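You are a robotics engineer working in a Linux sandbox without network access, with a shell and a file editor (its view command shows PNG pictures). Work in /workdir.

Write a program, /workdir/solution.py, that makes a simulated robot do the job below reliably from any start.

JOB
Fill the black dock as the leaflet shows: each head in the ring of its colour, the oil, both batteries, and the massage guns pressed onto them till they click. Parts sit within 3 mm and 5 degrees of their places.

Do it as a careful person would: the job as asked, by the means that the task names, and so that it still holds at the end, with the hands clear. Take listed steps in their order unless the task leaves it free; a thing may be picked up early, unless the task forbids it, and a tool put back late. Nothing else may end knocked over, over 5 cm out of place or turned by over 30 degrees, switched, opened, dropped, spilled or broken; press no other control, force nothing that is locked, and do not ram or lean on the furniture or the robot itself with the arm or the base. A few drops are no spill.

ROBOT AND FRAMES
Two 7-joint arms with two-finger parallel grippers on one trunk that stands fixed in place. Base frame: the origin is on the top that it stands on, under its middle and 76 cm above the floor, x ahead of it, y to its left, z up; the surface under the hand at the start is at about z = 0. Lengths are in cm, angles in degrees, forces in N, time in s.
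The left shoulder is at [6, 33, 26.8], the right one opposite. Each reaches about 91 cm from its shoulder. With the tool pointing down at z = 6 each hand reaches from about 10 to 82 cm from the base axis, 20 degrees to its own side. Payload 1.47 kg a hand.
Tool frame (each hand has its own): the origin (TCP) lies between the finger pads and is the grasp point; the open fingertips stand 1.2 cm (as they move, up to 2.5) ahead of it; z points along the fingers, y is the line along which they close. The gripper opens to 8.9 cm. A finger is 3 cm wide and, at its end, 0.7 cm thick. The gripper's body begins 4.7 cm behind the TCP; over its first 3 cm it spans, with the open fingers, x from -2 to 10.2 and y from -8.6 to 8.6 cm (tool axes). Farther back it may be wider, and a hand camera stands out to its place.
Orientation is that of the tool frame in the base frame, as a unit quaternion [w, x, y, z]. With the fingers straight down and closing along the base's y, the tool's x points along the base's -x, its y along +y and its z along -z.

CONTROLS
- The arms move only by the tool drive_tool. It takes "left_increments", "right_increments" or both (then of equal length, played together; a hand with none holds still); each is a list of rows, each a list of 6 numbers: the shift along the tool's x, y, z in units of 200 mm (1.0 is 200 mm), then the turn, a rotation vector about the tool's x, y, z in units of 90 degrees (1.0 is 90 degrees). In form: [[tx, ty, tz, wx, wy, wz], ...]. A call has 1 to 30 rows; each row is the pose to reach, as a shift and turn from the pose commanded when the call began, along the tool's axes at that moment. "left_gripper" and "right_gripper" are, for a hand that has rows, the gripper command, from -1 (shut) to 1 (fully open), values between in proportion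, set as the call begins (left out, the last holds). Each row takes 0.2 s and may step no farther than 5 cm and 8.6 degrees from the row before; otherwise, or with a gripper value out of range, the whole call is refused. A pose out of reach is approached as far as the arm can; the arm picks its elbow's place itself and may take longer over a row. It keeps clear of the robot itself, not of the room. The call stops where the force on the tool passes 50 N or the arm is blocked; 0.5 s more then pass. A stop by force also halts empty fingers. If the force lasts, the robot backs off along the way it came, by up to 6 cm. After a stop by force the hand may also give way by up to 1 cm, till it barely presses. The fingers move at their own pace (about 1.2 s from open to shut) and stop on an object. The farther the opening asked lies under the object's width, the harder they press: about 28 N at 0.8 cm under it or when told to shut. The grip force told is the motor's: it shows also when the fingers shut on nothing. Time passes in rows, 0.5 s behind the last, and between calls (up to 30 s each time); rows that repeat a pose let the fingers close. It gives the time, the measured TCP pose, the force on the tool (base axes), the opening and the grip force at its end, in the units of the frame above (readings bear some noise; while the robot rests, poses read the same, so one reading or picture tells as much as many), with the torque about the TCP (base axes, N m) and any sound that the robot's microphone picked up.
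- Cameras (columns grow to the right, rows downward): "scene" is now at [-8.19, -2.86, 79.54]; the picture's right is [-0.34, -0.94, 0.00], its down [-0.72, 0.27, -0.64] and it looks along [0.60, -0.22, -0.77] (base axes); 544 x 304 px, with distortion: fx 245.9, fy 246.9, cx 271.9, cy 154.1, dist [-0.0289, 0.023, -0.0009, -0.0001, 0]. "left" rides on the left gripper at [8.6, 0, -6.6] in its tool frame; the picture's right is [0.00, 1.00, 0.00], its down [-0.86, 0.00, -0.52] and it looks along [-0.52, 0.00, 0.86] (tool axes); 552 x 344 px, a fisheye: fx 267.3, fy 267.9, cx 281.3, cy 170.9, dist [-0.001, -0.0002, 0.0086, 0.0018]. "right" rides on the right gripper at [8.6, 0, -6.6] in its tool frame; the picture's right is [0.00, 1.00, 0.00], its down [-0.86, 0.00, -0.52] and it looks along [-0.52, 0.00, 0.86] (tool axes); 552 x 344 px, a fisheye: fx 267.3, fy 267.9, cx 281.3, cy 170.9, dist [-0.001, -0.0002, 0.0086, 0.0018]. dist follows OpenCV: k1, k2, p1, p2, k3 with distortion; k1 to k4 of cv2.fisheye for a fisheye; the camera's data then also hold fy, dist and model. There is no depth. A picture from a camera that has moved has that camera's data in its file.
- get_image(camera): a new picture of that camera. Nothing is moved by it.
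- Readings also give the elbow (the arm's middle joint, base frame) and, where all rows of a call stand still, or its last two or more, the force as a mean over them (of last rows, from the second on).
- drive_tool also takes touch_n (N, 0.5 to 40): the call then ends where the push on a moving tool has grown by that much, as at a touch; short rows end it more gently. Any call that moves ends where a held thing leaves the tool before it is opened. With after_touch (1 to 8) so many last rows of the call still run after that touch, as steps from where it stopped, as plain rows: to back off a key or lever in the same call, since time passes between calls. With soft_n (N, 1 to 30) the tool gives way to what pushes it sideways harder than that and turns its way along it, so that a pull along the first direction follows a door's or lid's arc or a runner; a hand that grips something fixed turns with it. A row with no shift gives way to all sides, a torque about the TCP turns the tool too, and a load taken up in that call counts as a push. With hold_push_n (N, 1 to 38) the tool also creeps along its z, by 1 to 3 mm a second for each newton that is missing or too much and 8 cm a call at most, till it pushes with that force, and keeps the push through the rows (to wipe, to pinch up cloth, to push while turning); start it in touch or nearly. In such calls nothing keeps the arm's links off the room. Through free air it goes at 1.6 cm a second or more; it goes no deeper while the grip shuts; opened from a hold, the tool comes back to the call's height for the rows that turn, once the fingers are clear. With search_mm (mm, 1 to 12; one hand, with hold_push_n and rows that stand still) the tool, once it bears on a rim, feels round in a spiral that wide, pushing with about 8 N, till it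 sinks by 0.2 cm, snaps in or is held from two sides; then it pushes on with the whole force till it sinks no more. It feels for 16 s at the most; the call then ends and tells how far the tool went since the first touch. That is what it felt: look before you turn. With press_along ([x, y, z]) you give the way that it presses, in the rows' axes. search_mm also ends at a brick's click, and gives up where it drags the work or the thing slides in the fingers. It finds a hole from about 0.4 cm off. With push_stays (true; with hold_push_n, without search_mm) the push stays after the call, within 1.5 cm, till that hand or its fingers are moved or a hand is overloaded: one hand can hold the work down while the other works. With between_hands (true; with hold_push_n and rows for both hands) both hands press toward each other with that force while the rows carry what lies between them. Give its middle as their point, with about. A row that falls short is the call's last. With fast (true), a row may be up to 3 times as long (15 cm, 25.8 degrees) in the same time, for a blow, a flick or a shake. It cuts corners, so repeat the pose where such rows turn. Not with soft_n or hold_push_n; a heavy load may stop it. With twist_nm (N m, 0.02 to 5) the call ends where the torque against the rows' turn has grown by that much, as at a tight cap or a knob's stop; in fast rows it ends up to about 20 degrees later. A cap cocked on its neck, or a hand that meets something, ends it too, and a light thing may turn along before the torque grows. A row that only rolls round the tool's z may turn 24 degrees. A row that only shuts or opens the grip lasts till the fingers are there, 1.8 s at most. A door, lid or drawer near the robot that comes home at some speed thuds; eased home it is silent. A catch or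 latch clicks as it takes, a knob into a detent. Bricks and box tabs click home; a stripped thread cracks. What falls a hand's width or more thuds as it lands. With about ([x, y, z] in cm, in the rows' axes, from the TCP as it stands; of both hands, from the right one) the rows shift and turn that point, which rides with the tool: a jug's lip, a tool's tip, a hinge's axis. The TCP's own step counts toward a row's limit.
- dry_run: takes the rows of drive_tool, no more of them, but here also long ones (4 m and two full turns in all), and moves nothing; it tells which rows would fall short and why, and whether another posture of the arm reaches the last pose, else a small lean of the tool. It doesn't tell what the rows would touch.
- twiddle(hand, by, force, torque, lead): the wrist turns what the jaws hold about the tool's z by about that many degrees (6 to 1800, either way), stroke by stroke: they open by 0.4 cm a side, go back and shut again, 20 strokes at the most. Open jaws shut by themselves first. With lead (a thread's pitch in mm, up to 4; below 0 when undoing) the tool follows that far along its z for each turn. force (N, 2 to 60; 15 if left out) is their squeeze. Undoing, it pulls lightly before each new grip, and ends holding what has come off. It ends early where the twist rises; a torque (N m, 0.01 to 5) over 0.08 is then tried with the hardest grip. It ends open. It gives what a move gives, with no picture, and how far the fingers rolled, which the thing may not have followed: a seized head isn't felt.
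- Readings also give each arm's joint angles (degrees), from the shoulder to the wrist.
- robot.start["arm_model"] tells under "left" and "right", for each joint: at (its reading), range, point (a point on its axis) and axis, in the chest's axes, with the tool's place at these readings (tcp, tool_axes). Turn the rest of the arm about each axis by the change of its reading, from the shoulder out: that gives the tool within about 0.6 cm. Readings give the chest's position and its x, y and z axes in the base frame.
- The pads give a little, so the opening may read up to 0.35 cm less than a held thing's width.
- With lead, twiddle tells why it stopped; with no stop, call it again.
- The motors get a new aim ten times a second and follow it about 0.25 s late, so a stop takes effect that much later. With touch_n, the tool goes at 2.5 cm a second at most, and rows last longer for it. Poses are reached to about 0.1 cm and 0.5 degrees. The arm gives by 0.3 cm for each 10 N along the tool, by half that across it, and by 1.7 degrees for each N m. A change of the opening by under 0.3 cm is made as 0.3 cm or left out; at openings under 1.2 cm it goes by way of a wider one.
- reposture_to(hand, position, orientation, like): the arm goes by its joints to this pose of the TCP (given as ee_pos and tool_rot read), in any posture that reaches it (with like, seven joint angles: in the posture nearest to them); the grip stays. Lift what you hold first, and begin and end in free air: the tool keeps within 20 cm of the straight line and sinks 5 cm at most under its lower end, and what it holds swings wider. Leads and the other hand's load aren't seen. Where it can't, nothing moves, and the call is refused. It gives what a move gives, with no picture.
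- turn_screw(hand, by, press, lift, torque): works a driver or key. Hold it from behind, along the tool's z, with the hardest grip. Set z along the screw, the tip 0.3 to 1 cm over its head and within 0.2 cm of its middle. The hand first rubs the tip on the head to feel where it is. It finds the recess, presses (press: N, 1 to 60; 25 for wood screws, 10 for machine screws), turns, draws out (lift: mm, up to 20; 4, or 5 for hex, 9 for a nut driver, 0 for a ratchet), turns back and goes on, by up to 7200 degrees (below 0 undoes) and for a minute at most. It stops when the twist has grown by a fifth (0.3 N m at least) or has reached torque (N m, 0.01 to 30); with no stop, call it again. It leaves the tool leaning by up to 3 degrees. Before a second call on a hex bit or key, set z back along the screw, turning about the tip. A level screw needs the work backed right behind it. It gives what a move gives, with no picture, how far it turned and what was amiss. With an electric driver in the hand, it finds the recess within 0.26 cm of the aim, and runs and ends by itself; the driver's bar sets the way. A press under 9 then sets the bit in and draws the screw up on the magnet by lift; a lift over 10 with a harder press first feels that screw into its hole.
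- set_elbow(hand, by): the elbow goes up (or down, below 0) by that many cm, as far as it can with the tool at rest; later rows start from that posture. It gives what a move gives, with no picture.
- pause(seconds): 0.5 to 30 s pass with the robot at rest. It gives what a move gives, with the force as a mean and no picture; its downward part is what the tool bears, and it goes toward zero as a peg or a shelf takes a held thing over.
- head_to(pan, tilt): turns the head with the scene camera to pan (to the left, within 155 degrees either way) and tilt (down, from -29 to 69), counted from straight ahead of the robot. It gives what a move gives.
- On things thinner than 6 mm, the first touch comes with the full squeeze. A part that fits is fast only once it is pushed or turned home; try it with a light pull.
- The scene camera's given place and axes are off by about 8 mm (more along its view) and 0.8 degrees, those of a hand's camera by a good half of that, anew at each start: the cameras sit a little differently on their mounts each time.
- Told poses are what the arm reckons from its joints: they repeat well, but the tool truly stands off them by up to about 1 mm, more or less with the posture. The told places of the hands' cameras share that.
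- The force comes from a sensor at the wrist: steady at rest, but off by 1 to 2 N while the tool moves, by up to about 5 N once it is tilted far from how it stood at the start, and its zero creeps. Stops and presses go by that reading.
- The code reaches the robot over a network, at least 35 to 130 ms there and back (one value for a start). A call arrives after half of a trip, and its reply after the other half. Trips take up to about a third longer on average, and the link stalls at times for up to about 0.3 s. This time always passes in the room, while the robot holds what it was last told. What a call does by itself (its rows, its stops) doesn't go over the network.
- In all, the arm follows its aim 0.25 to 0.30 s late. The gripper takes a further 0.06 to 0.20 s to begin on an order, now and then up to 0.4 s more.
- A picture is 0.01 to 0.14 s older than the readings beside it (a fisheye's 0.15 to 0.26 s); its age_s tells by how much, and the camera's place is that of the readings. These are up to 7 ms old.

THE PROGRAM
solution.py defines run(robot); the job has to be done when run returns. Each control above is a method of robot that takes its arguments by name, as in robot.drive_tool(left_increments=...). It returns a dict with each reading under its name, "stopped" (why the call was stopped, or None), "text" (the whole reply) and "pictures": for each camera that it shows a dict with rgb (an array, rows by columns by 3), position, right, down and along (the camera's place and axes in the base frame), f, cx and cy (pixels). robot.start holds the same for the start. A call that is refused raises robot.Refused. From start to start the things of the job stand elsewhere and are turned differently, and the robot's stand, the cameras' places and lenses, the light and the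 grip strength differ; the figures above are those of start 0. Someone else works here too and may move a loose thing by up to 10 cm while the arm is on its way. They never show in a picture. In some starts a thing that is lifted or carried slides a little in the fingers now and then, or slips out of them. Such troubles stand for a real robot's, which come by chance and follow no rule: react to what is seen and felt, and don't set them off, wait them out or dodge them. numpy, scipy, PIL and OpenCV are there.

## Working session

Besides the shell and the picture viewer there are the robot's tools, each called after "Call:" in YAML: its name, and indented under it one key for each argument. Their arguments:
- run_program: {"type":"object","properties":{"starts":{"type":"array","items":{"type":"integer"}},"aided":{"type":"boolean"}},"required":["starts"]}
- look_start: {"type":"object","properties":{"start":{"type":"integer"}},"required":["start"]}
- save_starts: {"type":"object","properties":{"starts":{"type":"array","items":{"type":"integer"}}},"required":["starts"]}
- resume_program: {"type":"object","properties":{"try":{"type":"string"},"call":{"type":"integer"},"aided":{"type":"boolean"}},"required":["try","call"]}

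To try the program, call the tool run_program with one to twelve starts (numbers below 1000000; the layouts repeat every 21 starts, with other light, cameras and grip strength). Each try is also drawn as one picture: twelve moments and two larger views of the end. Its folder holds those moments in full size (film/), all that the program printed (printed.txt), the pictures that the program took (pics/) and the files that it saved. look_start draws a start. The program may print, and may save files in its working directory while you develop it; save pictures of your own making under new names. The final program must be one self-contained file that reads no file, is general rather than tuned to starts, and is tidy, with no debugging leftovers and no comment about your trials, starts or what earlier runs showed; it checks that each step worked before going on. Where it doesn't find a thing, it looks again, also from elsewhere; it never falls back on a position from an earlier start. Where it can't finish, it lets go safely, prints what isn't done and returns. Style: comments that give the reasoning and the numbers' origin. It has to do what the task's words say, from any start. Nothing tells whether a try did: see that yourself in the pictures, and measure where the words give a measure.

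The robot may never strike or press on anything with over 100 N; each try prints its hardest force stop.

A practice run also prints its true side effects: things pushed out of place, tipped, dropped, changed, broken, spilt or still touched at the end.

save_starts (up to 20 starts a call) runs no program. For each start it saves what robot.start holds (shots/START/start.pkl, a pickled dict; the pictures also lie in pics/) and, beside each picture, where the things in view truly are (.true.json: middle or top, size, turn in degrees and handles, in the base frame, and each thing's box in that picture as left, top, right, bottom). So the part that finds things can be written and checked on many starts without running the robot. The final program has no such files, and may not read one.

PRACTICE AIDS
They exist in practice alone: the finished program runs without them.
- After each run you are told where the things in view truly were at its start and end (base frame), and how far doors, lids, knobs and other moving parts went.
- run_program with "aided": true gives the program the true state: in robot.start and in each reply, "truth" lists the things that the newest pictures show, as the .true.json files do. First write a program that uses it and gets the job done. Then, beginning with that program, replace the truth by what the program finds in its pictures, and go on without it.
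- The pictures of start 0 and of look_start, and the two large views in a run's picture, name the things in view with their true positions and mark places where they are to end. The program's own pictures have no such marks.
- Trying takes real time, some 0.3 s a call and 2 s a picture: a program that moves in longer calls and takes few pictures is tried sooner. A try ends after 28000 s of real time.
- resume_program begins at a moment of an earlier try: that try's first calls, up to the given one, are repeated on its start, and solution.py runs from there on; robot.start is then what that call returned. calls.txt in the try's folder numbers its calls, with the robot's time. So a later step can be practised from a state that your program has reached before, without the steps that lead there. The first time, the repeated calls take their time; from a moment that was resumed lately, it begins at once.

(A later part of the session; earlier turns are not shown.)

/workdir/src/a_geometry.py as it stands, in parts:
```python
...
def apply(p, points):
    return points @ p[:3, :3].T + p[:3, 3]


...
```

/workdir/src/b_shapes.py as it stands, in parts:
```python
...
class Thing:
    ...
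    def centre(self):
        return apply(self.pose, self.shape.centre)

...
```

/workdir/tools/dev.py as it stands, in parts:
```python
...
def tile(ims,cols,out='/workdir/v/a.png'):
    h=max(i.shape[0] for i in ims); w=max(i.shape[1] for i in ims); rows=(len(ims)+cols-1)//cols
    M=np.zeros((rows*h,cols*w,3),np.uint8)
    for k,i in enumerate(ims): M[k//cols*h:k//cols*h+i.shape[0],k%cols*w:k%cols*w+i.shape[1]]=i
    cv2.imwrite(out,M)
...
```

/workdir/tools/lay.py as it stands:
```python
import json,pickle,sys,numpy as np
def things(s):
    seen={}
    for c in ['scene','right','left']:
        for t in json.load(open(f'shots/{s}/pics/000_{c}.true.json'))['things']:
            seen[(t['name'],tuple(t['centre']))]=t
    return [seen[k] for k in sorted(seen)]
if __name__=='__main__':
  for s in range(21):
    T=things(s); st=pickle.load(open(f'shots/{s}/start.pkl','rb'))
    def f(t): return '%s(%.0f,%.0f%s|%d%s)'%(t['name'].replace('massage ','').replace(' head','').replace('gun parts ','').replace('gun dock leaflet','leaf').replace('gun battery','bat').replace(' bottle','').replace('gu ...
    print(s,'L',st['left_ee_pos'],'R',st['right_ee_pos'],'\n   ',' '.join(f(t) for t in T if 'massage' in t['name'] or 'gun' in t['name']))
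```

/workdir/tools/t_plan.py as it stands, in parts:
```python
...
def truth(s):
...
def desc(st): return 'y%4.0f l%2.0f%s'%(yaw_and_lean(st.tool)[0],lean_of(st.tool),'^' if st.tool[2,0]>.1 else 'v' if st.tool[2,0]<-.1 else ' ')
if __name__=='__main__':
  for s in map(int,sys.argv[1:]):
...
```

View /workdir/start0/pics/000_scene.png

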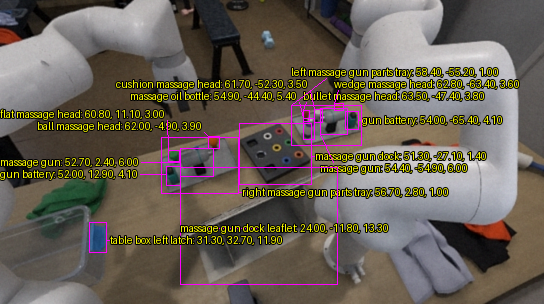

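```bash
cd /workdir; export OMP_NUM_THREADS=1; (timeout 550 python tools/t_plan.py 7 8 9 10 11 12 > /tmp/p1.txt 2>&1 &) ; timeout 550 python tools/t_plan.py 13 15 16 17 19 > /tmp/p2.txt 2>&1; sleep 20; cat /tmp/p1.txt /tmp/p2.txt; python tools/lay.py | grep -v "^[0-9]" | cut -c1-420 | head -8
```

```text
7 | 8s | cushion r y 173 l15^ c1.1 -> y 180 l15^ c0.9 2s | fork r y -81 l45^ c0.4 -> y 180 l45^ c0.9 0s | flat r y 180 l30^ c0.3 -> y 180 l30^ c0.9 1s | ball r y 180 l15^ c1.8 -> y 180 l15^ c0.9 1s | battery r y -90 l15^ c0.8 -> y -90 l15^ c0.9 0s | gun r y  90 l15v c3.0 -> y 180 l15v c1.4 1s
8 | 12s | cushion r y 177 l15^ c0.8 -> y 177 l15^ c0.9 3s | fork r y-176 l15^ c1.8 -> y 102 l15^ c0.9 0s | flat r y-146 l15^ c1.1 -> y-153 l15^ c0.9 1s | ball r y-161 l15^ c1.8 -> y-153 l15^ c0.9 1s | battery r y -86 l15^ c0.8 -> y-168 l15^ c0.9 1s
9 | 11s | cushion r y 180 l15^ c1.1 -> y 175 l15^ c0.9 2s | fork NO PLAN | flat r y-105 l30^ c0.2 -> y-110 l30^ c0.9 2s | ball r y-105 l15^ c1.6 -> y-110 l15^ c0.9 1s | battery r y -90 l15^ c0.8 -> y  -5 l15^ c0.9 0s
10 | 11s | cushion r y 174 l15^ c1.1 -> y 177 l15^ c0.9 2s | fork r y-173 l15^ c1.8 -> y -93 l15^ c0.9 1s | flat r y-173 l30^ c0.4 -> y-168 l30^ c0.9 2s | ball r y-173 l15^ c1.9 -> y-168 l15^ c0.9 1s | battery r y -83 l15^ c0.8 -> y  -3 l15^ c0.9 1s
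11 | 14s | cushion r y-152 l15^ c0.6 -> y-152 l15^ c0.9 5s | fork r y-178 l15^ c1.8 -> y -92 l15^ c0.9 1s | flat r y-133 l15^ c0.9 -> y-122 l15^ c0.9 1s | battery r y -88 l15^ c0.8 -> y  -2 l15^ c0.9 0s
12 | 11s | wedge r y-175 l15^ c2.6 -> y 173 l15^ c0.9 0s | fork r y 178 l15^ c1.9 -> y 173 l15^ c0.9 0s | flat r y-137 l15^ c1.3 -> y-142 l15^ c0.9 1s | battery r y -92 l15^ c0.8 -> y -97 l15^ c0.9 0s
13 | 18s | flat r y 175 l15^ c1.9 -> y 176 l15^ c0.9 1s | gun>spot r y 154 l30v c0.5 -> y 150 l60^ c1.0 1s | gun r y 150 l45^ c1.2 -> y -94 l45^ c0.6 6s
15 | 8s | fork NO PLAN | flat r y-109 l30^ c0.2 -> y-102 l30^ c0.9 1s | battery l y -94 l15v c2.3 -> y -87 l15v c0.9 1s | gun r y -94 l15^ c2.0 -> y   3 l15^ c1.4 1s
16 | 10s | fork r y 177 l15^ c1.2 -> y-175 l15^ c0.9 0s | flat r y-168 l30^ c1.7 -> y-175 l30^ c0.6 1s | battery r y  87 l15v c3.0 -> y  95 l15v c0.9 0s | gun NO PLAN
17 | 10s | cushion r y 178 l15^ c1.1 -> y-175 l15^ c0.9 2s | fork r y-179 l15^ c1.8 -> y-175 l15^ c0.9 0s | flat r y-134 l15^ c1.3 -> y-130 l15^ c0.9 1s | battery r y -89 l15^ c0.8 -> y -85 l15^ c0.9 0s
19 | 11s | cushion r y-177 l15^ c1.1 -> y 179 l15^ c0.9 2s | fork r y -76 l30^ c0.5 -> y 179 l30^ c0.9 2s | flat r y 178 l15^ c1.1 -> y 179 l15^ c0.9 1s
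    ball(62,-5|94) bullet(64,-47|87) cushion(62,-52|107) flat(61,11|94) fork(59,3|142) bat(52,13|94) bat(54,-65|87) tray(58,-55|87) gun(53,2|4) gun(54,-55|177) dock(51,-27|10) leaf(24,-12|96) oil(55,-44|87) tray(57,3|94) wedge(63,-63|87)
    ball(65,2|95) bullet(66,-43|92) cushion(66,-54|92) flat(63,18|95) fork(64,10|95) bat(54,20|95) bat(58,-62|92) tray(62,-51|92) gun(53,4|-100) gun(58,-51|-178) dock(53,-21|81) leaf(26,-15|96) oil(58,-41|92) tray(59,10|95) wedge(67,-59|92)
    ball(65,0|92) bullet(68,-45|81) cushion(65,-52|58) flat(64,16|92) fork(64,8|92) bat(55,18|92) bat(56,-61|81) tray(62,-52|81) gun(57,3,z3.0|4 T91) gun(58,-51|171) dock(59,-20|86) leaf(25,-14|88) oil(60,-41|81) tray(60,8|92) wedge(65,-60|81)
    ball(66,-2|92) bullet(66,-42|95) cushion(67,-50|95) flat(66,14|92) fork(64,5|-152) bat(57,17|92) bat(59,-62|95) tray(62,-51|95) gun(57,6|2) gun(58,-51|-175) dock(62,-22|91) leaf(29,-7|84) oil(57,-41|95) tray(61,6|92) wedge(68,-58|95)
    ball(67,-0|90) bullet(66,-39|92) cushion(66,-50|-166) flat(67,16|90) fork(64,9|112) bat(58,18|90) bat(58,-58|92) gun(58,-48|-178) gun(58,8|0) dock(55,-18|-1) leaf(24,-12|93) oil(57,-37|92) tray(62,8|90) wedge(67,-55|92)
    ball(68,-4|93) bullet(65,-47|98) cushion(66,-55|98) flat(67,12|93) fork(66,2|-100) bat(58,14|93) bat(59,-67|98) tray(61,-56|98) gun(57,-1|85) gun(57,-56|-172) dock(59,-26|85) leaf(31,-15|77) oil(56,-46|98) tray(63,3|93) wedge(67,-63|98)
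    ball(66,2|98) bullet(67,-41|89) cushion(67,-49|89) flat(64,18|98) fork(64,10|98) bat(54,19|98) bat(58,-60|89) tray(62,-49|89) gun(56,4,z3.0|-30 T92) gun(58,-49|179) dock(56,-21|90) leaf(26,-12|85) oil(58,-39|89) tray(60,9|98) wedge(66,-57|89)
    ball(67,-0|90) bullet(66,-42|98) cushion(67,-50|98) flat(67,16|90) fork(67,10|9) bat(58,18|90) bat(60,-61|98) gun(58,8|0) gun(58,-51|-172) dock(56,-19|90) oil(57,-41|98) wedge(68,-58|98)
```

```bash
cd /workdir; cat > tools/topview.py <<'E'
exec(open('/workdir/tools/t_plan.py').read().split("if __name__")[0])
COL={'black':(0,0,0),'white':(255,255,255),'yellow':(0,220,255),'blue':(255,60,0),'red':(0,0,255),'green':(0,180,0),'orange':(0,128,255),'purple':(200,0,140),'teal':(180,180,0),'grey':(150,150,150),'steel':(200,200,200),'slate':(60,60,60),'tray':(190,190,190),'paper':(230,230,230),'':(90,90,90),'robot':(255,0,255)}
def top(T,c,span=32,s=12,extra=None):
    im=np.full((span*s,span*s,3),(120,160,190),np.uint8); items=[]
    for t in T:
        for so in t.shape.solids:
            P=apply(t.pose,so.corners); items.append((P[:,2].max(),P,so.colour))
    f=lambda P:np.c_[span/2-(P[:,1]-c[1]),span/2-(P[:,0]-c[0])]*s
    for z,P,col in sorted(items,key=lambda i:i[0]):
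        h=cv2.convexHull(f(P).astype(np.int32)); cv2.fillConvexPoly(im,h,COL[col]); cv2.polylines(im,[h],True,(40,40,40))
    if extra is not None:
        for u in f(extra): cv2.circle(im,tuple(u.astype(int)),0,(255,0,255))
    return im
if __name__=='__main__':
    ims=[]
    for s in map(int,sys.argv[1:]):
        T=truth(s); tr=max([t for t in T if t.kind=='gun'],key=lambda t:t.centre[1]); im=top(T,tr.centre+(3,2,0)); cv2.putText(im,str(s),(5,20),0,.7,(0,0,0),2); ims.append(im)
    tile(ims,4)
E
python tools/topview.py 0 3 9 15 2 6 16 13 14 5 18 4
```

```text
(no output)
```

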